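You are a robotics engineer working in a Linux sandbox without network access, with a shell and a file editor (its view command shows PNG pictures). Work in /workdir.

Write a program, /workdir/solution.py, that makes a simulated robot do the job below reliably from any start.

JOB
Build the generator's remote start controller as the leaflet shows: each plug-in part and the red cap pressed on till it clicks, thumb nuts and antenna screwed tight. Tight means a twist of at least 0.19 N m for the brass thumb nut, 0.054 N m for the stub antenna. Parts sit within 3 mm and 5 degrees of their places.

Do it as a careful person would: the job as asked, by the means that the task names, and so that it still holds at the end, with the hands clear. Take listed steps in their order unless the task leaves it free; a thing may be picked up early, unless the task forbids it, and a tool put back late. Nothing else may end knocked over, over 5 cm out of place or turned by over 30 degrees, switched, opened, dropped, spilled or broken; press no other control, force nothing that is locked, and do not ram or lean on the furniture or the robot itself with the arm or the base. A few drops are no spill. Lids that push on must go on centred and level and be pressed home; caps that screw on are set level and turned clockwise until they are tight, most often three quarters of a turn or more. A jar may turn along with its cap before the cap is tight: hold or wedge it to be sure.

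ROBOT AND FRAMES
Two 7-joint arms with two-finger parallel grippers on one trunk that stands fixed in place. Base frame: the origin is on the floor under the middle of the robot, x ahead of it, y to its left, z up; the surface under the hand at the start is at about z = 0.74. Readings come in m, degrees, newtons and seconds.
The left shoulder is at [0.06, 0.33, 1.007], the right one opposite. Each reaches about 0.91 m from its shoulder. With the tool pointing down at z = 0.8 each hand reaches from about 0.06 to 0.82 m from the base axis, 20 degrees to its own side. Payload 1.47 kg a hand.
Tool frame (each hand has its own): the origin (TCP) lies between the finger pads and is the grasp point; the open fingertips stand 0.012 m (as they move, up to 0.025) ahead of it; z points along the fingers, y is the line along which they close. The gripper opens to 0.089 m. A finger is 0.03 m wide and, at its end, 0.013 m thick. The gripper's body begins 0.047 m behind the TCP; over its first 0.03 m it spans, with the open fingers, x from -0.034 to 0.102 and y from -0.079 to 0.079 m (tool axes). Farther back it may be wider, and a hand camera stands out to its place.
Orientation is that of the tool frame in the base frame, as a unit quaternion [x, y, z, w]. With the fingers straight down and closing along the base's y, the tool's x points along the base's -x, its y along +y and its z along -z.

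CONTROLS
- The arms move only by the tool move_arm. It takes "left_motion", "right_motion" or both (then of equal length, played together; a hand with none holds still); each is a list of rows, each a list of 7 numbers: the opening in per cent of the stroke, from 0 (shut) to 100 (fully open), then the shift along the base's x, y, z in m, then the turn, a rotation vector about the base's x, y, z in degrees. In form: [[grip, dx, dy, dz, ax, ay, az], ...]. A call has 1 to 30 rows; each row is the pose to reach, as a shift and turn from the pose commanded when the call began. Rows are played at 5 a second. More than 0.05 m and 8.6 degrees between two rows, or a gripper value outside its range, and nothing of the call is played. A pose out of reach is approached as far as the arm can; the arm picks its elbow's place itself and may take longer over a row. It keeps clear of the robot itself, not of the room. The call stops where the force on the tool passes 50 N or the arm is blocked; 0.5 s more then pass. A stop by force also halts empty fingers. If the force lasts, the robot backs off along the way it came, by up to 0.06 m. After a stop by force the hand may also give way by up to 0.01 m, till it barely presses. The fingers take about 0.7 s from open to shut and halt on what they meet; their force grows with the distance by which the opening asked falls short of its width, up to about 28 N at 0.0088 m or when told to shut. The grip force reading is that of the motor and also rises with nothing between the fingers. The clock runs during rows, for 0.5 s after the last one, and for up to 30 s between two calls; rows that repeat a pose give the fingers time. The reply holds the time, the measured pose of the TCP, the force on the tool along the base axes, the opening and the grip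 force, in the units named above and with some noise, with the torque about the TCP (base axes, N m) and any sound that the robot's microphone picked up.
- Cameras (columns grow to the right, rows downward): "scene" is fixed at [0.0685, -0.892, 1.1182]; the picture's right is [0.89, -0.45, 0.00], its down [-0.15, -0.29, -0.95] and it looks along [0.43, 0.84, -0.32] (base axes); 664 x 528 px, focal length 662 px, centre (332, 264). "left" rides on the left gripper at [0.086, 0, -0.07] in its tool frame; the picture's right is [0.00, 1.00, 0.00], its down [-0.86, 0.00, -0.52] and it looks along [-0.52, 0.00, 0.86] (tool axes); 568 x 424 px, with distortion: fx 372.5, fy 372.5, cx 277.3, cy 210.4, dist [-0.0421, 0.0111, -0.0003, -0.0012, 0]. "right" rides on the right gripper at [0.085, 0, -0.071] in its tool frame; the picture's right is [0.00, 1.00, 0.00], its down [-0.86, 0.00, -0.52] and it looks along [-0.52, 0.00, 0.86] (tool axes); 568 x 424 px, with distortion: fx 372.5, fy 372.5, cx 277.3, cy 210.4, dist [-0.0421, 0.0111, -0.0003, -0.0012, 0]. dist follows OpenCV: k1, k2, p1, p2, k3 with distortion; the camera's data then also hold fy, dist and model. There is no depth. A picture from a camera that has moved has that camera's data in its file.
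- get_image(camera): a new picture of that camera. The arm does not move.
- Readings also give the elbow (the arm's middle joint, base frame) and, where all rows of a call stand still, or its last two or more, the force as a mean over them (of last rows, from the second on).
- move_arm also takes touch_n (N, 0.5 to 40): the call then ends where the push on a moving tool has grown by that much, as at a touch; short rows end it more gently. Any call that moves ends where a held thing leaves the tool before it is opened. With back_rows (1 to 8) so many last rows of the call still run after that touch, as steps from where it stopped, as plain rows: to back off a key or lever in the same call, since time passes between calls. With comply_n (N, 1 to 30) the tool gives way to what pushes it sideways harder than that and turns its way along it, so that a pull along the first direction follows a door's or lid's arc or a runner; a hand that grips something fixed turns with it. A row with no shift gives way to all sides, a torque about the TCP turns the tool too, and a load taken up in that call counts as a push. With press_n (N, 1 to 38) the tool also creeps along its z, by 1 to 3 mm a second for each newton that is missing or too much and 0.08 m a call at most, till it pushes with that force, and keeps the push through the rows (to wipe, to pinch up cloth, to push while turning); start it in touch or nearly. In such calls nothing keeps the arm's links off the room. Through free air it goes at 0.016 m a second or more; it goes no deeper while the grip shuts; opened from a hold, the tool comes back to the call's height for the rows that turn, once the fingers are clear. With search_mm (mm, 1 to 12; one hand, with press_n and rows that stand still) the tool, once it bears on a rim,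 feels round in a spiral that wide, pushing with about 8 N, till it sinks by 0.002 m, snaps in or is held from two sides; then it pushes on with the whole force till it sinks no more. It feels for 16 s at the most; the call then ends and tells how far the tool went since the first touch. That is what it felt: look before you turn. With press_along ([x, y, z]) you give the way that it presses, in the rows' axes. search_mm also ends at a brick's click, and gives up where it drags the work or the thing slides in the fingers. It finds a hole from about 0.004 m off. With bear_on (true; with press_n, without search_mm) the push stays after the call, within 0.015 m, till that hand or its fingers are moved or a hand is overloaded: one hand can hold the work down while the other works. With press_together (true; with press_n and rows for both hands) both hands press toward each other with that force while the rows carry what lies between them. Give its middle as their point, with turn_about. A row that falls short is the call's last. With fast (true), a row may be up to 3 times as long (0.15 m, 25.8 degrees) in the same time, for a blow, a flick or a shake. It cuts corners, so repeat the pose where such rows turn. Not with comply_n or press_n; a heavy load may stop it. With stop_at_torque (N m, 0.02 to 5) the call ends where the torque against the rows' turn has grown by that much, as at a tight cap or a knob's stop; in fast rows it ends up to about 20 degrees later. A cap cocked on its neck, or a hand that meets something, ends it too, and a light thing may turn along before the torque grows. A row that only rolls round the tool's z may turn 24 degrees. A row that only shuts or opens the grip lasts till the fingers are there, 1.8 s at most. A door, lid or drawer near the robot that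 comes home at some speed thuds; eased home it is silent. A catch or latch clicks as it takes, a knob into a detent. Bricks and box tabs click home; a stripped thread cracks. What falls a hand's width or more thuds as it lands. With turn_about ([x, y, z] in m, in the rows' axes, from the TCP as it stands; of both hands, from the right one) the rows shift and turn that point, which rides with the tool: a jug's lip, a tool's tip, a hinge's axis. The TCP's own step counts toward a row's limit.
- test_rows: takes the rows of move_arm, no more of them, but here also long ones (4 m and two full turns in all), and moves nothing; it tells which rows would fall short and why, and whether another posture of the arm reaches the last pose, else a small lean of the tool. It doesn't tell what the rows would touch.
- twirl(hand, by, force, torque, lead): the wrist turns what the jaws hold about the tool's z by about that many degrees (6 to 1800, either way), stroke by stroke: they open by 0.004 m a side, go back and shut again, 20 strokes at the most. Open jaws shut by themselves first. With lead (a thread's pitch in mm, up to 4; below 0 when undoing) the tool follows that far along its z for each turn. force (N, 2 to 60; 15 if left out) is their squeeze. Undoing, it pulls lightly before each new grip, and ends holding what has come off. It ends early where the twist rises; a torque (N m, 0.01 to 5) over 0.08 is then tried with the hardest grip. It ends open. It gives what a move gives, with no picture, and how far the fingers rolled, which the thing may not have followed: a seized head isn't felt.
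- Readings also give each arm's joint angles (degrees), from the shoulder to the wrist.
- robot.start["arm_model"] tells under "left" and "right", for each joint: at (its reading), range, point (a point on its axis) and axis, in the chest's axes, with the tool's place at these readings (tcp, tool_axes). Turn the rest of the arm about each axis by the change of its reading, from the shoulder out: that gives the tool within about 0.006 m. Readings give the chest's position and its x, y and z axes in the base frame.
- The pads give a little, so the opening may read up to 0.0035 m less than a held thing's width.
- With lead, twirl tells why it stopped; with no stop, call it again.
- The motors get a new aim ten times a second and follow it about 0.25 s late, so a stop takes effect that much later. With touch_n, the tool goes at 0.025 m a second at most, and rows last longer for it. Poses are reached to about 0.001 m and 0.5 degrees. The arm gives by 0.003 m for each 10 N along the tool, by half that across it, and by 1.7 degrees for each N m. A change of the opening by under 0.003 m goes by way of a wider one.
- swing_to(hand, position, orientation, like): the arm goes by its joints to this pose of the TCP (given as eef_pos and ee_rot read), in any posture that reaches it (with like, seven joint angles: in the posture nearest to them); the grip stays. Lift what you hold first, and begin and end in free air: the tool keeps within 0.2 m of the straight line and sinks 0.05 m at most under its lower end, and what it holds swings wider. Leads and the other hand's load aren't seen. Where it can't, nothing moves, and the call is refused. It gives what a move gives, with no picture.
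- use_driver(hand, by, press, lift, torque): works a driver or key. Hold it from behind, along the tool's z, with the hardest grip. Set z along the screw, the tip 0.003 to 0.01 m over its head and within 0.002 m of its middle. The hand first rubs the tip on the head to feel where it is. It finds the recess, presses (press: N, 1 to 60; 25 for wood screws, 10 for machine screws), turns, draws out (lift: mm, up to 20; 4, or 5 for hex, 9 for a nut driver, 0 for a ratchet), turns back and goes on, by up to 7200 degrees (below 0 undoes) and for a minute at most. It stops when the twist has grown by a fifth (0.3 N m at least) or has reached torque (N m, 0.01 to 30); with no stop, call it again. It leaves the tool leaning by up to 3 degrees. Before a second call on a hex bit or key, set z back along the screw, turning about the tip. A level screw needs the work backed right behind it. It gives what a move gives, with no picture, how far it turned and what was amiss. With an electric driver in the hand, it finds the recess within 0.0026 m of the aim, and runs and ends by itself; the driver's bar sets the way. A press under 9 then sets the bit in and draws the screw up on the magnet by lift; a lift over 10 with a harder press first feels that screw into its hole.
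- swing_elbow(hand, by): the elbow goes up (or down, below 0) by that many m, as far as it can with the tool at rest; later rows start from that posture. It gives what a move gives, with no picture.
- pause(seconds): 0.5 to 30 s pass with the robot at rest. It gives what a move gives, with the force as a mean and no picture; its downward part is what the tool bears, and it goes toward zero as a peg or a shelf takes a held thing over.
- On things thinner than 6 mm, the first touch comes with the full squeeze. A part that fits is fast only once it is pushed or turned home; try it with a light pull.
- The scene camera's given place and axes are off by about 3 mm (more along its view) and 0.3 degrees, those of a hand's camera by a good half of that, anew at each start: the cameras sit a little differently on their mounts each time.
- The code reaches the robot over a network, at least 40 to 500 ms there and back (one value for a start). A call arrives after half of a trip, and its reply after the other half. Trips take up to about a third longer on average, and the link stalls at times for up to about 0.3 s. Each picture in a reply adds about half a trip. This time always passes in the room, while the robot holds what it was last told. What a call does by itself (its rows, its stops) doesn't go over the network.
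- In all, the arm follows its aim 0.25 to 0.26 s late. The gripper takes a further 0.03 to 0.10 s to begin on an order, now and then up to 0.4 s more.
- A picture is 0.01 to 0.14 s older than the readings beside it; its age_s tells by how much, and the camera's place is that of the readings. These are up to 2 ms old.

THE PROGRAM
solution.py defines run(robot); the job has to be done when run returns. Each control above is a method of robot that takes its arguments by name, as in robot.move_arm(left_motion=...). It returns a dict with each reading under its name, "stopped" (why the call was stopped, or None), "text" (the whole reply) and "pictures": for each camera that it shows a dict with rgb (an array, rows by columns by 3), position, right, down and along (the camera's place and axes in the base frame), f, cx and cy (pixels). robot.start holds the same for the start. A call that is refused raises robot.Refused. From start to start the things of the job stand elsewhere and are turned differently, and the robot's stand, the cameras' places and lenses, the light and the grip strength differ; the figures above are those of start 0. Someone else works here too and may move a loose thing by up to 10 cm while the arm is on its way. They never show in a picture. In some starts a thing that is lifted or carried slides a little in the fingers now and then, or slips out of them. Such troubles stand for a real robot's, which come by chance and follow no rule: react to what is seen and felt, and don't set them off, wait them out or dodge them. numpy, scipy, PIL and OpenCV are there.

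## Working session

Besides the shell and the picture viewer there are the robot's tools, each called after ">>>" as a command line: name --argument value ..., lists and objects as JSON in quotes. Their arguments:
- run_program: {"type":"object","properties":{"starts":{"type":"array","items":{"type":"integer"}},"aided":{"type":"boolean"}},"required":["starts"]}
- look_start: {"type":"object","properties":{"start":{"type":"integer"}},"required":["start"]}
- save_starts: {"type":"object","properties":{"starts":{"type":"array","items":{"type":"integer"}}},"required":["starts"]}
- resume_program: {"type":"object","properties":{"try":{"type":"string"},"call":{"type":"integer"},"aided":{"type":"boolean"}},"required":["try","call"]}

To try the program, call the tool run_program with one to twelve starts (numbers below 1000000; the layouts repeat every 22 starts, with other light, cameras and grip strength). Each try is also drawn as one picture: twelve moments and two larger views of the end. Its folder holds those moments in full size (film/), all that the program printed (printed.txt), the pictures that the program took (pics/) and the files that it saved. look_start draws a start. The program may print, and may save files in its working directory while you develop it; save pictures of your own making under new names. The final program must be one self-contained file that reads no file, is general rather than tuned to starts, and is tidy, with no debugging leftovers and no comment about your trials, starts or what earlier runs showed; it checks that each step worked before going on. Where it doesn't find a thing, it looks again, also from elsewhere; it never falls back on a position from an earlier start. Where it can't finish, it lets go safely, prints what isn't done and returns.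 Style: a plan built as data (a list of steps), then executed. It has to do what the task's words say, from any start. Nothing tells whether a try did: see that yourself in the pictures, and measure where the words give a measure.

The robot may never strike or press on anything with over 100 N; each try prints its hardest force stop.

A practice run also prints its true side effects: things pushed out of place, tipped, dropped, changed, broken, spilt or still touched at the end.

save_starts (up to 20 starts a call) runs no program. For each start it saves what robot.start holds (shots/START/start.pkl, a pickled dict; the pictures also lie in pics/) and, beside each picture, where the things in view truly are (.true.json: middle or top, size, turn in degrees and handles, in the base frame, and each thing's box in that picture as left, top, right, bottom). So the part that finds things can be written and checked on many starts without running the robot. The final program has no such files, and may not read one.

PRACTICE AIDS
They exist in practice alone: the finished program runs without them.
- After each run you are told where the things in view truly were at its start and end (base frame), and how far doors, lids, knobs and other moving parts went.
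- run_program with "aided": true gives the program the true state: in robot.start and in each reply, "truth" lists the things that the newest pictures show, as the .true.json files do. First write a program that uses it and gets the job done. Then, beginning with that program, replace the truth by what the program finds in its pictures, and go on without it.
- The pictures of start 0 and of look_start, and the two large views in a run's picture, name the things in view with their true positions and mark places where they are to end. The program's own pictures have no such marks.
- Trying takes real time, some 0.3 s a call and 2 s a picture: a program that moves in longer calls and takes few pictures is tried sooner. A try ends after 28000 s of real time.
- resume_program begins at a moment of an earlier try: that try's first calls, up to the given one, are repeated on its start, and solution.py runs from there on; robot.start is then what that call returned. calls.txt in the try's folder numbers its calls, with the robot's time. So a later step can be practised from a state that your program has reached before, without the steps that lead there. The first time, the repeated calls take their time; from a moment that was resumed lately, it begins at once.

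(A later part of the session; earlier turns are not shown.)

```bash
cd /workdir && ls && wc -l src/*.py && cat mk.sh && cat src/a_geom.py src/b_shape.py
```

```text
__pycache__
ba.py
cal.pkl
colours.pkl
crops.py
dev.py
dims0.pkl
dims1.pkl
fake.py
fix.pkl
fix2.pkl
mk.sh
mont.py
old
parts.pkl
pics
runs
shots
solution.py
src
start0
states
t1.py
t2.py
t3.py
t4.py
t5.py
t6.py
t_kin.py
v
x_cal.py
x_common.py
x_dev.py
x_geo.py
x_geo2.py
x_survey.py
x_survey2.py
x_t1.py
x_t2.py
  103 src/a_geom.py
  181 src/b_shape.py
  145 src/c_models.py
  181 src/d_view.py
   54 src/e_kinds.py
   70 src/f_terrain.py
   65 src/g_kin.py
  106 src/h_arm.py
  287 src/i_search.py
   71 src/j_grips.py
   86 src/k_station.py
   56 src/l_hands.py
 1405 total
#!/bin/bash
cd /workdir
( echo "import os; os.environ['OMP_NUM_THREADS']=os.environ['OPENBLAS_NUM_THREADS']='1'"; cat src/[a-y]_*.py x_dev.py "$@" ) > solution.py
python3 -m py_compile solution.py && wc -l solution.py
import functools
import itertools
import math
from types import SimpleNamespace

import cv2
import numpy as np
from scipy import ndimage
from scipy.spatial import ConvexHull
from scipy.spatial.transform import Rotation

MM = 1e-3
X, Y, Z = np.eye(3)


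# ---------------------------------------------------------------- poses

def unit(v):
    v = np.asarray(v, float)
    return v / np.maximum(np.linalg.norm(v, axis=-1, keepdims=True), 1e-12)


def rot(axis, degrees):
    return Rotation.from_rotvec(unit(axis) * math.radians(degrees)).as_matrix()


def pose(R=None, p=(0, 0, 0)):
    T = np.eye(4)
    if R is not None:
        T[:3, :3] = R
    T[:3, 3] = p
    return T


def shift(x=0.0, y=0.0, z=0.0):
    return pose(p=(x, y, z))


def turn(axis, degrees):
    return pose(rot(axis, degrees))


def inv(T):
    return np.linalg.inv(T)


def apply(T, points):
    """Points (n x 3, or one) under a pose or under a stack of poses."""
    points = np.asarray(points)
    if points.ndim == 1:
        return T[..., :3, :3] @ points + T[..., :3, 3]
    return points @ np.swapaxes(T[..., :3, :3], -1, -2) + T[..., None, :3, 3]


def rotvec(R):
    return Rotation.from_matrix(R).as_rotvec()


def angle_between(A, B):
    """Degrees between the orientations of two poses."""
    cosine = (np.einsum('...ij,...ij->...', A[..., :3, :3], B[..., :3, :3]) - 1) / 2
    return np.degrees(np.arccos(np.clip(cosine, -1, 1)))


def distance(A, B):
    return np.linalg.norm(A[..., :3, 3] - B[..., :3, 3], axis=-1)


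def tilt_of(T):
    """Degrees by which a pose's z leans from the vertical."""
    return np.degrees(np.arccos(np.clip(T[..., 2, 2], -1, 1)))


def yaw_of(T):
    return math.degrees(math.atan2(T[1, 0], T[0, 0]))


def nudge(T, step):
    """A pose shifted by step[:3] and turned about its own origin by step[3:] (outer axes)."""
    step = np.asarray(step, float)
    out = np.array(np.broadcast_to(T, step.shape[:-1] + (4, 4)))
    spin = Rotation.from_rotvec(step[..., 3:].reshape(-1, 3)).as_matrix()
    out[..., :3, :3] = spin.reshape(step.shape[:-1] + (3, 3)) @ out[..., :3, :3]
    out[..., :3, 3] += step[..., :3]
    return out


def step_between(A, B):
    return np.r_[B[:3, 3] - A[:3, 3], rotvec(B[:3, :3] @ A[:3, :3].T)]


def align(a, b):
    """The smallest rotation that takes direction a to direction b."""
    a, b = unit(a), unit(b)
    axis = np.cross(a, b)
    if np.linalg.norm(axis) < 1e-8:
        axis = np.cross(a, X if abs(a[0]) < 0.9 else Y)
    return rot(axis, math.degrees(math.acos(np.clip(a @ b, -1, 1))))


def heading(degrees):
    return np.array([math.cos(math.radians(degrees)), math.sin(math.radians(degrees)), 0.0])


# ---------------------------------------------------------------- shapes (given in mm)

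def sphere_points(count):
    k = np.arange(count)
    z = 1 - (2 * k + 1) / count
    return np.c_[np.sqrt(1 - z * z)[:, None] * np.c_[np.cos(2.4 * k), np.sin(2.4 * k)], z]


SIGHTS = sphere_points(300)


class Solid:
    """A convex solid between two level polygons. Flat ones are marks on a surface."""

    def __init__(self, lower, upper, material, smooth=False):
        n = len(lower)
        self.material = material
        self.corners = v = np.vstack([lower, upper]) * MM
        ring = np.arange(n)
        after, before = np.roll(ring, -1), np.roll(ring, 1)
        sides = unit(np.cross(v[after] - v[ring], v[ring + n] - v[ring]))
        self.normals = np.vstack([sides, -Z, Z])
        self.offsets = np.r_[np.sum(sides * v[:n], 1), -v[0, 2], v[n, 2]]
        self.faces = [[i, j, j + n, i + n] for i, j in zip(ring, after)] + [list(ring), list(ring + n)]
        # each edge: its two corners, its two faces, and whether it shows only as an outline
        self.edges = np.vstack([np.c_[ring, after, ring, 0 * ring + n, 0 * ring],
                                np.c_[ring + n, after + n, ring, 0 * ring + n + 1, 0 * ring],
                                np.c_[ring, ring + n, before, ring, 0 * ring + smooth]])
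        self.flat = np.ptp(v, axis=0).min() < 0.15 * MM

    def face_points(self, face, pitch):
        """Points spread over a face, and the area that each stands for."""
        v = self.corners[self.faces[face]]
        area = np.linalg.norm(np.cross(v, np.roll(v, -1, 0)).sum(0)) / 2
        k = np.arange(max(1, round(area / pitch ** 2)))[:, None]
        s, t = (k + 0.5) / len(k), (0.5 + 0.618034 * k) % 1
        if len(v) == 4:
            s, t = (s, t) if np.linalg.norm(v[1] - v[0]) > np.linalg.norm(v[3] - v[0]) else (t, s)
            points = (v[0] * (1 - s) + v[1] * s) * (1 - t) + (v[3] * (1 - s) + v[2] * s) * t
        else:
            radius = np.linalg.norm(v[0] - v.mean(0)) * np.sqrt(s) * (len(k) > 1)
            points = v.mean(0) + radius * (np.cos(2 * np.pi * t) * X + np.sin(2 * np.pi * t) * Y)
        return points, area / len(points)


def box(material, width, depth, z0, z1, x=0.0, y=0.0, top=None):
    corners = np.array([(-1, -1), (1, -1), (1, 1), (-1, 1)]) / 2
    width1, depth1, x1, y1 = top or (width, depth, x, y)
    return Solid(np.c_[corners * (width, depth) + (x, y), [z0] * 4],
                 np.c_[corners * (width1, depth1) + (x1, y1), [z1] * 4], material)


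def disc(material, diameter, z0, z1, x=0.0, y=0.0, top=None):
    a = np.linspace(0, 2 * np.pi, 24 if diameter > 12 else 12, endpoint=False)
    ring = np.c_[np.cos(a), np.sin(a)] / 2
    return Solid(np.c_[ring * diameter + (x, y), 0 * a + z0], np.c_[ring * (top or diameter) + (x, y), 0 * a + z1],
                 material, smooth=True)


def patch(material, width, depth, z, x=0.0, y=0.0):
    return box(material, width, depth, z, z + 0.05, x, y)


def spot(material, diameter, z, x=0.0, y=0.0):
    return disc(material, diameter, z, z + 0.05, x, y)


class Hull:
    """The planes of several placed convex solids, to tell what they hide or contain."""

    def __init__(self, placed):
        self.placed = placed
        if placed:
            normals = [s.normals @ T[:3, :3].T for s, T in placed]
            self.offsets = np.concatenate([s.offsets + n @ T[:3, 3] for n, (s, T) in zip(normals, placed)]).astype(np.float32)
            self.normals = np.vstack(normals).astype(np.float32)
            self.first = np.cumsum([0] + [len(n) for n in normals[:-1]])

    def heights(self, points):
        return self.normals @ points.T.astype(np.float32) - self.offsets[:, None]

    def depth(self, points):
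        """How deep each point lies inside (below 0: outside)."""
        if not self.placed:
            return np.full(len(points), -1.0)
        return -np.maximum.reduceat(self.heights(points), self.first).min(0)

    def hides(self, points, eye, margin=-0.1 * MM):
        """Whether the solids, grown by the margin, lie between the eye and each point."""
        if not self.placed or not len(points):
            return np.zeros(len(points), bool)
        here = self.heights(points) - np.float32(margin)
        slope = self.heights(eye[None]) - np.float32(margin) - here
        t = -here / np.where(np.abs(slope) < 1e-9, np.float32(1e-9), slope)
        enters = np.maximum.reduceat(np.where(slope < 0, t, 0), self.first)
        leaves = np.minimum.reduceat(np.where(slope >= 0, t, 1), self.first)
        return (np.maximum(enters, 0) < np.minimum(leaves, 1)).any(0)


class Shape:
    """A thing made of solids, with points along its edges and on its faces, `pitch` mm apart."""

    def __init__(self, solids, pitch):
        self.solids, self.pitch = solids, pitch * MM
        self.bulk = [s for s in solids if not s.flat]
        self.opaque = [s for s in self.bulk if s.material != 'clear']
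        self.hull = Hull([(s, np.eye(4)) for s in self.opaque])
        self.corners = np.vstack([s.corners for s in self.bulk])
        self.low, self.high = self.corners.min(0), self.corners.max(0)
        self.middle = (self.low + self.high) / 2
        self.radius = np.linalg.norm(self.corners - self.middle, axis=1).max()

    def shown_faces(self, solid):
        if solid.material == 'clear':
            return []
        if not solid.flat:
            return range(len(solid.faces))
        broad = np.abs(solid.normals[:, np.argmin(np.ptp(solid.corners, axis=0))]) > 0.9
        return np.flatnonzero(broad & (self.hull.depth(solid.corners.mean(0) + 0.3 * MM * solid.normals) < 0))

    def edges(self):
        rows = []
        for solid in self.solids:
            shown = self.shown_faces(solid)
            for i, j, f, g, outline in solid.edges:
                a, b = solid.corners[i], solid.corners[j]
                length = np.linalg.norm(b - a)
                if length > 0.5 * MM and (f in shown or g in shown):
                    f, g = (f, g) if f in shown else (g, f)
                    lighter = (solid.normals[g] * (solid.material in ('hole', 'slot'))
                               - (solid.normals[f] + solid.normals[g]) * (solid.material == 'paper'))
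                    n = max(1, round(2 * length / self.pitch))
                    facing = solid.normals[f if solid.flat else g]
                    row = np.r_[(b - a) / n, solid.normals[f], facing, lighter, outline]
                    rows += [np.r_[a + (b - a) * (k + 0.5) / n, row] for k in range(n)]
        rows = np.array(rows)
        rows = rows[self.hull.depth(rows[:, :3]) < 0.1 * MM]
        points, spans, one_side, other_side, lighter_side = np.split(rows[:, :15], 5, axis=1)
        return SimpleNamespace(points=points, spans=spans, one_side=one_side, other_side=other_side,
                               lighter_side=lighter_side, outline_only=rows[:, 15] > 0)

    def skin(self):
        marks = Hull([(s, np.eye(4)) for s in self.solids if s.flat])
        points, areas, materials = [], [], []
        for solid in self.solids:
            for face in self.shown_faces(solid):
                spread, area = solid.face_points(face, self.pitch)
                outside = spread + 0.03 * MM * solid.normals[face]
                spread = spread[(self.hull.depth(outside) < 0) & (marks.depth(outside) < 0)]
                points.append(spread)
                areas.append(np.tile(area * solid.normals[face], (len(spread), 1)))
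                materials += [solid.material] * len(spread)
        return SimpleNamespace(points=np.vstack(points), areas=np.vstack(areas), materials=np.array(materials))

    def looks(self):
        """A few hundred of the skin's points, and the area (mm2) that each shows along each of the SIGHTS."""
        skin, large = self.skin, self.radius > 0.06
        count = 900 if large else 450
        size = np.linalg.norm(skin.areas, axis=1) * (unit(skin.areas)[:, 2] > -0.5 if large else 1)
        picks, counts = np.unique(np.searchsorted(np.cumsum(size), np.linspace(0, size.sum(), count + 2)[1:-1]), return_counts=True)
        points, areas = skin.points[picks], unit(skin.areas[picks]) * counts[:, None] * size.sum() / count / MM ** 2
        shown = [np.maximum(areas @ sight, 0) * ~self.hull.hides(points, 100 * sight) for sight in SIGHTS]
        return SimpleNamespace(points=points.astype(np.float32), areas=np.array(shown, np.float32),
                               materials=np.array([MATERIAL_INDEX[m] for m in skin.materials[picks]]))

    def outside(self):
        """Points all over the shape, to check for collisions."""
        return np.vstack([self.corners, self.edges.points[::2], self.skin.points])

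    def edges_seen(self, eye):
        """The edge points that show from a place given in the shape's own frame."""
        edges = self.edges
        sight = unit(eye - edges.points)
        a, b = np.sum(sight * edges.one_side, 1), np.sum(sight * edges.other_side, 1)
        seen = np.flatnonzero(np.where(edges.outline_only, a * b < 0, np.maximum(a, b) > 0.05))
        return seen[~self.hull.hides(edges.points[seen], eye)]
```

```bash
cd /workdir && cat src/c_models.py
```

```text
# ---------------------------------------------------------------- the things of the job
# Each has x to the right and y away from the robot when it is in its place. A part's
# origin is the middle of the face that it rests on there.

SIDES = (-1, 1)
CORNERS = list(itertools.product(SIDES, SIDES))
PLATE_TOP, POST_TOP, SOCKET_TOP, BOARD_TOP, COVER_TOP, EAR_TOP, TRAY_TOP = 16, 26, 15, 1.6, 69, 3, 18.5
BOARD_STUD, EAR_STUD = 87, 148
RELAY_X, RELAY_Y, FRONT_Y = (-66, -22, 22, 66), 46, -48
FUSE_X = {'yellow': -58, 'green': -33, 'red': 33, 'blue': 58}
BLOCK_X, BLOCK_POLES = {'green': -66, 'orange': -24}, {'green': 4, 'orange': 3}
MODULE_X = {'blue': 21, 'red': 66}
CAP_STEM, ANTENNA_STUD = (-75, -45), (80, 50)
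TRAY_SLOTS = (-78, -26, 26, 78)


def base_shape():
    solids = [box('wood', 344, 198, 0, 12), box('grey', 230, 170, 12, PLATE_TOP), patch('yellow', 100, 10.5, 12, 0, -93.3),
              disc('metal', 4.8, POST_TOP, 34, -93, 62)]
    for a in SIDES:
        solids += [box('grey', 47, 31, 12, PLATE_TOP, a * 138.5), disc('metal', 4.8, PLATE_TOP, 34, a * EAR_STUD),
                   disc('grey', 12, PLATE_TOP, POST_TOP, a * BOARD_STUD), disc('metal', 4.8, POST_TOP, 42, a * BOARD_STUD),
                   patch('hole', 1.7, 147, PLATE_TOP + 0.5, a * 110.5), patch('hole', 207, 1.7, PLATE_TOP + 0.5, 0, a * 80.6)]
    for a, b in CORNERS:
        solids += [disc('grey', 12, PLATE_TOP, POST_TOP, a * 93, b * 62), spot('metal', 6.2, PLATE_TOP, a * 40, b * 55)]
    return Shape(solids, 9)


def board_shape():
    top = SOCKET_TOP
    solids = [box('pcb', 200, 140, 0, BOARD_TOP), box('metal', 24, 26, BOARD_TOP, 30)]
    solids += [spot('any', 8, BOARD_TOP, x, y) for x, y in ((-BOARD_STUD, 0), (BOARD_STUD, 0), (-93, 62))]
    for x in RELAY_X:
        solids += [box('cream', 27.5, 29.8, BOARD_TOP, top, x, RELAY_Y)]
        solids += [patch('hole', 5.6, 2, top, x + a * 5.6, RELAY_Y + b * 7) for a, b in CORNERS]
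    for colour, x in FUSE_X.items():
        solids += [box('black', 13.2, 31, BOARD_TOP, top, x)]
        for b in SIDES:
            solids += [box(colour, 13.2, 1.7, BOARD_TOP, top, x, b * 16.35), patch('hole', 2.1, 9, top, x, b * 8)]
    for colour, x in BLOCK_X.items():
        width = 7.6 * BLOCK_POLES[colour]
        solids += [box(colour, width + 7.7, 17.8, BOARD_TOP, top, x, FRONT_Y), patch('hole', width - 3, 9.2, top, x, FRONT_Y)]
    for x in MODULE_X.values():
        solids += [box('black', 39.7, 27.7, BOARD_TOP, top, x, FRONT_Y),
                   patch('hole', 25.7, 2.9, top, x, FRONT_Y + 8), patch('hole', 15.6, 2.9, top, x, FRONT_Y - 8)]
    return Shape(solids, 6)


def cover_shape():
    top = COVER_TOP
    solids = [box('clear', 228, 168, 0, top), box('grey', 69, 16.5, top, 88.5),
              disc('yellow', 42, top, 73, *CAP_STEM), disc('black', 7.7, 73, 83, *CAP_STEM),
              disc('brass', 12, top, 71, *ANTENNA_STUD), disc('brass', 5.5, 71, 80, *ANTENNA_STUD)]
    for a in SIDES:
        solids += [box('grey', 229, 2, 0, 5, 0, a * 83.5), box('grey', 2, 165, 0, 5, a * 113.5),
                   box('grey', 47.5, 30, 0, EAR_TOP, a * 138.25), spot('hole', 8, EAR_TOP, a * EAR_STUD)]
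    return Shape(solids, 6)


def tray_shape():
    solids = [box('wood', 220, 220, 1, TRAY_TOP)]
    for x in TRAY_SLOTS:
        solids += [patch('slot', 17.3, 16.9, TRAY_TOP, x, 75), patch('slot', 2.7, 25.8, TRAY_TOP, x)]
    for x, width, depth in ((-80, 28.1, 9.3), (-28, 20.3, 9.3), (23, 25.6, 19.1), (80, 25.6, 19.1)):
        solids += [patch('slot', width, depth, TRAY_TOP, x, -75)]
    return Shape(solids, 10)


def peg_board_shape():
    pegs = [(x, -30) for x in (-84, -28, 28, 84)] + [(-50, 30), (50, 30)]
    return Shape([box('wood', 220, 120, 1, 18)] + [disc('wood', 4.5, 18, 26, *p) for p in pegs], 10)


def leaflet_shape():
    return Shape([box('paper', 424, 210, 0, 264, 0, 105, top=(424, 4, 0, 160))], 24)


def relay_shape():
    return Shape([box('black', 21.6, 27.6, 2.8, 31.7), box('cream', 22.3, 28.3, 0, 2.8), patch('black', 19, 25, -0.05),
                  patch('metal', 16, 14, 31.7)] + [box('metal', 5, 1, -8, 0, a * 5.6, b * 7) for a, b in CORNERS], 4)


def fuse_shape(colour):
    return Shape([box(colour, 7, 28.4, 0, 18.4), box(colour, 9.1, 29.2, 18.4, 21.5)]
                 + [box('metal', 0.9, 8.2, -11.2, 0, 0, b * 8) for b in SIDES], 3.5)


def block_shape(colour):
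    poles = BLOCK_POLES[colour]
    solids = [box(colour, 7.6 * poles - 0.2, 14.9, 0, 17.2), box(colour, 7.6 * poles - 4.2, 7.6, -7.6, 0)]
    for x in 7.6 * (np.arange(poles) - (poles - 1) / 2):
        solids += [spot('metal', 5, 17.2, x, 2), box('black', 4.7, 0.05, 4.4, 11.3, x, -7.475)]
    return Shape(solids, 3.5)


def module_shape(colour):
    on_top = {'blue': [box('metal', 18, 17.7, 9.4, 13.2, -6)],
              'red': [box('black', 12, 16, 9.4, 13.1, -8), disc('cream', 9.9, 9.4, 13.2, 9)]}
    return Shape([box('black', 31, 22.6, 0, 7.8), box(colour, 36, 26, 7.8, 9.4), box('metal', 24, 1.4, -7.2, 0, 0, 8),
                  box('metal', 14, 1.4, -7.2, 0, 0, -8)] + on_top[colour], 3.5)


def nut_shape():
    return Shape([disc('brass', 14, 0, 3.8), disc('brass', 24.4, 3.8, 13.6), spot('hole', 6.4, 13.6), spot('hole', 6.4, -0.05)], 3.5)


def cap_shape():
    return Shape([disc('red', 20, 0, 12), disc('red', 37.8, 12, 19), disc('red', 37.8, 19, 24, top=18), spot('hole', 8, -0.05)], 4.5)


def antenna_shape():
    return Shape([disc('black', 14, 0, 22), disc('black', 14, 22, 27.5, top=9.7), disc('black', 9.7, 27.5, 85, top=8.2)], 4)


def fingertip(gap):
    """How far the fingertips stand ahead of the TCP at an opening."""
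    return (math.sqrt(55 ** 2 - (gap / MM / 2 - 8.9) ** 2) - 30) * MM


@functools.cache
def fingers_shape(gap_mm):
    tip, solids = fingertip(gap_mm * MM) / MM, []
    for b in SIDES:
        y = gap_mm / 2
        solids += [box('black', 31, 7, tip - 38, tip, 0, b * (y + 3.5)), box('black', 15, 6, tip - 38, tip - 7, 0, b * (y + 10))]
    return Shape(solids, 4)


def knuckles(gap_mm):
    tip, y = fingertip(gap_mm * MM) / MM, gap_mm / 2
    return [box('black', 30, 32, tip - 70, tip - 33, 0, b * (y + 16), top=(30, 15, 0, b * (y + 7.5))) for b in SIDES]


@functools.cache
def palm_shape(gap_mm):
    """The gripper behind its fingers, with the camera and the wrist."""
    solids = [box('grey', 76, 96, -155, -44, top=(52, 104, 4, 0)), disc('grey', 78, -270, -155), box('black', 16, 176, -86, -40),
              box('black', 26, 38, -120, -80, -44), box('black', 38, 28, -97, -64, 93), box('black', 40, 12, -120, -88, 55)]
    return Shape(solids + knuckles(gap_mm), 11)


@functools.cache
def gripper_outline(gap_mm):
    return np.vstack([fingers_shape(gap_mm).outside[::4], palm_shape(gap_mm).outside[::2]])
```

```bash
cd /workdir && cat src/d_view.py src/e_kinds.py src/f_terrain.py src/g_kin.py
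```

```text
# ---------------------------------------------------------------- pictures

class Camera:
    """A hand camera: the correction to its stated place, and its colour cast."""

    def __init__(self):
        self.fix = np.eye(4)
        self.balance = np.ones(3)
        self.materials = self.room = None


class View:
    """A picture, with the gripper that stands in it."""

    def __init__(self, picture, camera, gripper=None):
        self.rgb, self.camera = np.ascontiguousarray(picture['rgb']), camera
        axes = np.array([picture['right'], picture['down'], picture['along']], float).T
        self.stated = pose(Rotation.from_matrix(axes).as_matrix(), picture['position'])
        self.f = np.array([picture['f'], picture.get('fy', picture['f'])], np.float32)
        self.centre = np.array([picture['cx'], picture['cy']], np.float32)
        self.dist = [float(d) for d in picture.get('dist', [0] * 5)]
        self.size = np.array(self.rgb.shape[1::-1])
        self.gripper = gripper or Hull([])

    @property
    def place(self):
        return self.stated @ self.camera.fix

    @property
    def eye(self):
        return self.place[:3, 3]

    def bins(self):
        return colour_bins(cv2.GaussianBlur(self.rgb.astype(np.float32), (3, 3), 0.6))

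    def open(self):
        """The pixels that show the room rather than the gripper."""
        covered = np.zeros(self.rgb.shape[:2], np.uint8)
        for solid, T in self.gripper.placed:
            self.paint(covered, apply(T, solid.corners))
        return np.pad(cv2.dilate(covered, np.ones((13, 13), np.uint8))[1:-1, 1:-1] == 0, 1)

    def paint(self, mask, corners):
        """Fills the outline of a convex solid in a mask."""
        local = apply(inv(self.place), corners)
        if local[:, 2].min() > 0.01:
            cv2.fillConvexPoly(mask, cv2.convexHull(np.round(self.pixels(local)).astype(np.int32)), 1)

    def pixels(self, local):
        """Pixels of points given in the camera's frame."""
        z = np.maximum(local[..., 2], 1e-3)
        x, y = local[..., 0] / z, local[..., 1] / z
        k1, k2, p1, p2, k3 = self.dist
        r = np.minimum(x * x + y * y, 1.5)
        radial = 1 + r * (k1 + r * (k2 + r * k3)) + 2 * (p1 * y + p2 * x)
        return np.stack([x * radial + p2 * r, y * radial + p1 * r], -1) * self.f + self.centre

    def project(self, points):
        return self.pixels(apply(inv(self.place), points))

    def inside(self, uv, border=3):
        return np.all((uv >= border) & (uv < self.size - border), -1)

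    def shows(self, points, others=None, border=3):
        """Whether each point is in the picture and hidden by neither the gripper nor the other things."""
        local = apply(inv(self.place), points)
        keep = self.inside(self.pixels(local), border) & (local[:, 2] > 0.03)
        keep[keep] = ~self.gripper.hides(points[keep], self.eye)
        if others:
            keep[keep] = ~others.hides(points[keep], self.eye, margin=-0.4 * MM)
        return keep


def sample(image, uv, border=0):
    """An image's values at pixels (rows x columns x 2)."""
    return cv2.remap(image, uv.astype(np.float32), None, cv2.INTER_LINEAR, borderValue=border)


def edge_matches(shape, T, view, reach, others=None):
    """Pairs the shape's visible edge points with the picture's edges within `reach` pixels."""
    place = view.place
    seen = shape.edges_seen(apply(inv(T), view.eye))
    seen = seen[view.shows(apply(T, shape.edges.points[seen]), others, reach + 3)]
    if len(seen) < 3:
        return None
    to_camera = inv(place) @ T
    local = apply(to_camera, shape.edges.points[seen])
    uv = view.pixels(local)
    along = view.pixels(local + shape.edges.spans[seen] @ to_camera[:3, :3].T) - uv
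    length = np.linalg.norm(along, axis=1)
    along = unit(along)
    across = along[:, ::-1] * (1, -1)
    lighter = view.pixels(local + MM * shape.edges.lighter_side[seen] @ to_camera[:3, :3].T) - uv
    lighter = np.sign(np.sum(lighter * across, 1))[:, None]
    steps = np.arange(-2 * reach - 2, 2 * reach + 3) / 2
    lines = uv[:, None] + steps[:, None] * across[:, None]
    side = (along * np.minimum(length / 3, 1.5)[:, None])[:, None]
    colours = sum(sample(view.rgb, lines + k * side).astype(np.float32) for k in (-1, 0, 1)) / 3
    change = colours[:, 2:] - colours[:, :-2]
    slope = np.where(lighter == 0, np.linalg.norm(change, axis=2), np.maximum(lighter * change.sum(2), 0) / 1.7)
    slope = cv2.GaussianBlur(slope, (3, 1), 0.7)
    left, mid, right = slope[:, :-2], slope[:, 1:-1], slope[:, 2:]
    merit = mid ** np.where(lighter == 0, 0.5, 1) * np.exp(-0.5 * (steps[2:-2] / (0.7 * reach)) ** 2)
    merit *= (mid >= left) & (mid > right)
    best = np.arange(len(uv)), merit.argmax(1)
    curve = np.minimum(left[best] - 2 * mid[best] + right[best], -1e-6)
    miss = steps[2:-2][best[1]] + 0.25 * np.clip((left[best] - right[best]) / curve, -1, 1)
    strength = np.where(merit[best] > 0, mid[best] ** 2 / (mid[best] ** 2 + 10.0 ** 2), 0)
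    pull = np.c_[across, -np.sum(across * local[:, :2], 1) / local[:, 2]] * (view.f[0] / local[:, 2:])
    weight = strength * np.minimum(length, 4) / (1 + (miss / (0.3 * reach)) ** 2) ** 2
    return SimpleNamespace(points=apply(place, local), local=local, pull=pull, miss=miss, strength=strength,
                           length=length, weight=weight, dark=lighter[:, 0] != 0)


def pose_columns(match, view, origin):
    """How a shift and a turn about `origin` move the matched points across their edges."""
    pull = match.pull @ view.place[:3, :3].T
    return np.hstack([pull, np.cross(match.points - origin, pull)])


FREE = np.array([10 * MM] * 3 + [0.5] * 3)
NEAR = np.array([1 * MM] * 3 + [0.05] * 3)
LEVEL = np.array([10 * MM, 10 * MM, 0.2 * MM, 1e-6, 1e-6, 0.5])
RESTING = np.array([2 * MM, 2 * MM, 0.2 * MM, 1e-3, 1e-3, 0.1])


def fit_edges(shape, T, views, reaches=(4, 3, 2, 2), others=None, sigma=FREE, anchor=None, axes=np.eye(3)):
    """The pose at which the shape's edges lie on those of the pictures.

    `sigma` (three shifts and three turns, along `axes`) holds it near `anchor`, or else near its first pose."""
    centre = shift(*shape.middle)
    anchor = (T if anchor is None else anchor) @ centre
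    frame = np.kron(np.eye(2), axes)
    stiffness = frame @ np.diag(1 / np.asarray(sigma) ** 2) @ frame.T
    for reach in reaches:
        H, g = stiffness, stiffness @ step_between(T @ centre, anchor)
        for view in views:
            match = edge_matches(shape, T, view, reach, others)
            if match:
                J = pose_columns(match, view, apply(T, shape.middle))
                H, g = H + J.T @ (J * match.weight[:, None]), g + J.T @ (match.weight * match.miss)
        T = nudge(T @ centre, np.linalg.solve(H, g)) @ inv(centre)
    return T


def edge_support(shape, T, views, others=None):
    """The length of the shape's edges, in mm, that the pictures confirm, and that they should show."""
    found = total = 0.0
    for view in views:
        match = edge_matches(shape, T, view, 2, others)
        if match:
            lengths = match.length * match.local[:, 2] / view.f[0] / MM
            found += np.sum(lengths * match.strength * np.exp(-0.5 * (match.miss / 0.8) ** 2))
            total += lengths.sum()
    return found, total


def calibrate(shape, T, views, reaches=(10, 9, 8, 7, 6, 5, 4, 3, 3, 2, 2, 2)):
    """Fits the cameras' corrections together with the pose of a level thing, which it returns."""
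    cameras = list(dict.fromkeys(view.camera for view in views))
    first = T
    for reach in reaches:
        stiffness = 1 / np.r_[0.02, 0.02, 1e-3 if reach < 5 else 1e-5, 1e-6, 1e-6, 0.2, ([0.001] * 3 + [0.002] * 3) * len(cameras)] ** 2
        H = np.diag(stiffness)
        g = stiffness * np.concatenate([step_between(T, first)] + [step_between(c.fix, np.eye(4)) for c in cameras])
        for view in views:
            match = edge_matches(shape, T, view, reach)
            if match:
                slots = np.r_[0:6, 6 * cameras.index(view.camera) + np.arange(6, 12)]
                J = np.hstack([pose_columns(match, view, T[:3, 3]), -match.pull, -np.cross(match.local, match.pull)])
                weight = match.weight * np.where(match.dark, 1, 0.05 if reach > 3 else 0.5)
                H[np.ix_(slots, slots)] += J.T @ (J * weight[:, None])
                g[slots] += J.T @ (weight * match.miss)
        steps = np.linalg.solve(H, g).reshape(-1, 6)
        T = nudge(T, steps[0])
        for camera, step in zip(cameras, steps[1:]):
            camera.fix = camera.fix @ nudge(np.eye(4), step)
    return T

# ---------------------------------------------------------------- kinds of things

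class Kind:
    """A kind of thing: its shape, the material it is spotted by, and in how many turns about z it looks the same."""

    def __init__(self, name, shape, key, handle=(), folds=1, count=1, level=0):
        self.name, self.shape, self.key, self.handle, self.count, self.loose = name, shape, key, handle, count, bool(handle)
        self.level = level * MM
        self.large, self.round = shape.radius > 0.06, folds > 2
        self.symmetries = np.array([turn(Z, 360 * k / folds) for k in range(folds)])

    def key_point(self):
        """The middle of what shows of the key material."""
        skin = self.shape.skin
        weights = (skin.materials == self.key) * np.maximum(skin.areas[:, 2], 0)
        return weights @ skin.points / weights.sum() if self.large else self.shape.middle

    def weight_point(self):
        return np.average([s.corners.mean(0) for s in self.shape.bulk], 0, [ConvexHull(s.corners).volume for s in self.shape.bulk])

    def rests(self):
        """The orientations in which it stays put on a level surface, the upright one first."""
        if self.large:
            return np.eye(4)[None]
        planes = ConvexHull(self.shape.corners).equations
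        gaps = -(planes[:, :3] @ self.weight_point + planes[:, 3])
        downs = []
        for down, gap in sorted(zip(planes[:, :3], gaps), key=lambda pair: pair[0][2]):
            foot = self.weight_point + gap * down
            if (planes[:, :3] @ foot + planes[:, 3]).max() < 0.7 * MM:
                down = np.round(down) if np.abs(down).max() > 0.9997 else down
                if all((self.symmetries[:, :3, :3] @ known @ down).max() < 0.98 for known in downs):
                    downs.append(down)
        return np.array([pose(align(down, -Z)) for down in downs])


BASE = Kind('base', base_shape(), 'grey', level=14)
TRAY = Kind('tray', tray_shape(), 'wood', level=16)
PEG_BOARD = Kind('peg board', peg_board_shape(), 'wood', level=16)
LEAFLET = Kind('leaflet', leaflet_shape(), 'paper')
BOARD = Kind('circuit board', board_shape(), 'pcb', [1], level=9)
COVER = Kind('clear cover', cover_shape(), 'yellow', [1])
FUSES = {c: Kind(f'{c} blade fuse', fuse_shape(c), c, [0, 1], folds=2) for c in FUSE_X}
BLOCKS = {c: Kind(f'{c} terminal block', block_shape(c), c, [0]) for c in BLOCK_X}
MODULES = {c: Kind(f'{c} {use} module', module_shape(c), c, [1]) for c, use in (('blue', 'wireless'), ('red', 'timer'))}
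RELAY = Kind('cube relay', relay_shape(), 'black', [0], folds=2, count=4)
NUT = Kind('brass thumb nut', nut_shape(), 'brass', [1], folds=24, count=4)
CAP = Kind('red mushroom cap', cap_shape(), 'red', [1], folds=24)
ANTENNA = Kind('stub antenna', antenna_shape(), 'black', [2], folds=24)
PARTS = [*FUSES.values(), *BLOCKS.values(), *MODULES.values(), RELAY, NUT, CAP, ANTENNA]

# ---------------------------------------------------------------- what stands on the table

class Thing:
    """A thing of some kind at a pose."""

    def __init__(self, kind, T):
        self.kind, self.name, self.shape, self.T = kind, kind.name, kind.shape, T
        self.fitted = False
        self.raised = None

    @property
    def centre(self):
        return apply(self.T, self.shape.middle)

    def relief(self):
        """The thing's top over the terrain's grid: its first cell and the heights."""
        if self.raised is None or self.raised[0] is not self.T:
            corners = Terrain.cells(apply(self.T, self.shape.corners))
            first = corners.min(0)
            tops = np.zeros(corners.max(0) - first + 1)
            for solid in self.shape.bulk:
                cells = Terrain.cells(apply(self.T, solid.corners))
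                (i0, j0), (i1, j1) = cells.min(0), cells.max(0) + 1
                x, y = Terrain.ORIGIN[0] + MM * np.arange(i0, i1)[:, None], Terrain.ORIGIN[1] + MM * np.arange(j0, j1)
                normals = solid.normals @ self.T[:3, :3].T
                top, bottom = np.inf, -np.inf
                for n, offset in zip(normals, solid.offsets + normals @ self.T[:3, 3]):
                    z = (offset + 0.3 * MM * np.hypot(n[0], n[1]) - n[0] * x - n[1] * y) / (n[2] if abs(n[2]) > 1e-6 else 1e-6)
                    top, bottom = (np.minimum(top, z), bottom) if n[2] >= -1e-6 else (top, np.maximum(bottom, z))
                part = tops[i0 - first[0]:i1 - first[0], j0 - first[1]:j1 - first[1]]
                np.maximum(part, np.where(top >= bottom, top, 0), out=part)
            self.raised = self.T, first, np.round(tops / Terrain.UNIT).astype(np.int16)
        return self.raised[1:]


class Terrain:
    """The height of the table and the things on it, on a 1 mm grid, widened by several radii."""
    ORIGIN, SIZE, UNIT = np.array([0.0, -0.85]), np.array([1200, 1700]), 0.1 * MM
    RADII = (1, 2, 3, 5, 8, 14, 22)

    def __init__(self, table, things):
        self.table = table
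        heights = np.full(self.SIZE, round(table / self.UNIT), np.int16)
        for thing in things:
            (i, j), tops = thing.relief()
            part = heights[i:i + tops.shape[0], j:j + tops.shape[1]]
            np.maximum(part, tops, out=part)
        self.layers = {0: heights}
        for radius in range(1, self.RADII[-1] + 1):
            heights = cv2.dilate(heights, cv2.getStructuringElement(cv2.MORPH_CROSS if radius % 2 else cv2.MORPH_RECT, (3, 3)))
            if radius in self.RADII:
                self.layers[radius] = heights

    @classmethod
    def cells(cls, points):
        return np.clip(((points[..., :2] - cls.ORIGIN) / MM + 0.5).astype(int), 0, cls.SIZE - 1)

    def height(self, points, radius=0):
        cells = self.cells(points)
        return self.layers[radius][cells[..., 0], cells[..., 1]] * self.UNIT

    def room(self, points, steep=1.0):
        """The clearance of each set of points (sets x points x 3). Room below them counts `steep` times."""
        cells = self.cells(points) @ (self.SIZE[1], 1)
        room = np.full(points.shape[:-2], -np.inf)
        for radius, heights in self.layers.items():
            above = (points[..., 2] - heights.ravel()[cells] * self.UNIT).min(-1)
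            room = np.maximum(room, np.minimum(radius * MM, steep * above))
        return room
# ---------------------------------------------------------------- arm kinematics

class Kinematics:
    """One arm's forward and inverse kinematics, for many poses at once (joints in degrees)."""

    def __init__(self, model, chest):
        self.zero = np.array(model['at'], float)
        self.limits = np.array(model['range'], float)
        self.points = apply(chest, np.array(model['point'], float))
        self.axes = unit(np.array(model['axis'], float)) @ chest[:3, :3].T
        tool_axes = Rotation.from_matrix(np.array(model['tool_axes'], float).T).as_matrix()
        self.tool = chest @ pose(tool_axes, model['tcp'])
        self.shoulder = self.points[0]
        self.cross = np.array([np.cross(np.eye(3), a) for a in self.axes])

    def forward(self, joints):
        """Tool poses, and the points and directions of the joints' axes."""
        angles = np.radians(joints - self.zero)
        T = np.tile(np.eye(4), (len(joints), 1, 1))
        points, axes = np.empty((2, len(joints), 7, 3))
        for i, K in enumerate(self.cross):
            points[:, i] = apply(T, self.points[i])
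            axes[:, i] = T[:, :3, :3] @ self.axes[i]
            a = angles[:, i, None, None]
            link = np.tile(np.eye(4), (len(joints), 1, 1))
            link[:, :3, :3] += np.sin(a) * K + (1 - np.cos(a)) * (K @ K)
            link[:, :3, 3] = self.points[i] - link[:, :3, :3] @ self.points[i]
            T = T @ link
        return T @ self.tool, points, axes

    def seeds(self, targets):
        """Elbow-up postures that point the arm at the targets."""
        wrist = targets[:, :3, 3] - 0.25 * targets[:, :3, 2] - self.shoulder
        joints = np.tile([0.0, 30, 0, 100, 0, 50, 0], (len(targets), 1))
        joints[:, 0] = np.degrees(np.arctan2(wrist[:, 1], wrist[:, 0])) * np.sign(self.axes[0, 2])
        T, _, axes = self.forward(joints)
        sine = np.einsum('ni,ni->n', np.cross(T[:, :3, 1], targets[:, :3, 1]), axes[:, 6])
        cosine = np.einsum('ni,ni->n', T[:, :3, 1], targets[:, :3, 1])
        joints[:, 6] = np.degrees(np.arctan2(sine, cosine))
        return joints

    def inverse(self, targets, start=None, rounds=40):
        """Postures for a stack of tool poses, and whether each pose is reached."""
        joints = self.seeds(targets) if start is None else np.array(np.broadcast_to(start, (len(targets), 7)), float)
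        low, high = self.limits[:, 0] + 6, self.limits[:, 1] - 6
        low[3] = 36
        weight = np.array([1, 1, 0.5, 1, 1, 1, 1.0])
        for k in range(rounds):
            T, points, axes = self.forward(joints)
            spin = Rotation.from_matrix(targets[:, :3, :3] @ T[:, :3, :3].transpose(0, 2, 1)).as_rotvec()
            error = np.hstack([targets[:, :3, 3] - T[:, :3, 3], 0.25 * spin])
            J = np.concatenate([np.cross(axes, T[:, None, :3, 3] - points), 0.25 * axes], 2).transpose(0, 2, 1) * weight
            pull = np.zeros_like(joints)
            if start is None and k < rounds - 10:
                pull[:, 2] = 0.5 * np.radians(35 - joints[:, 2])
            error_left = error - np.einsum('nij,nj->ni', J, pull)
            gram = J @ J.transpose(0, 2, 1) + 2e-4 * np.eye(6)
            step = (pull + np.einsum('nji,nj->ni', J, np.linalg.solve(gram, error_left[..., None])[..., 0])) * weight
            step *= np.minimum(1, 0.4 / np.maximum(np.abs(step).max(1, keepdims=True), 1e-9))
            joints += np.degrees(step)
            joints[:, :6] = np.clip(joints[:, :6], low[:6], high[:6])
        if start is None:
            joints[:, 6] = (joints[:, 6] + 180) % 360 - 180
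        return joints, (np.linalg.norm(error, axis=1) < 1e-3) & (np.abs(joints[:, 6]) < high[6])
```

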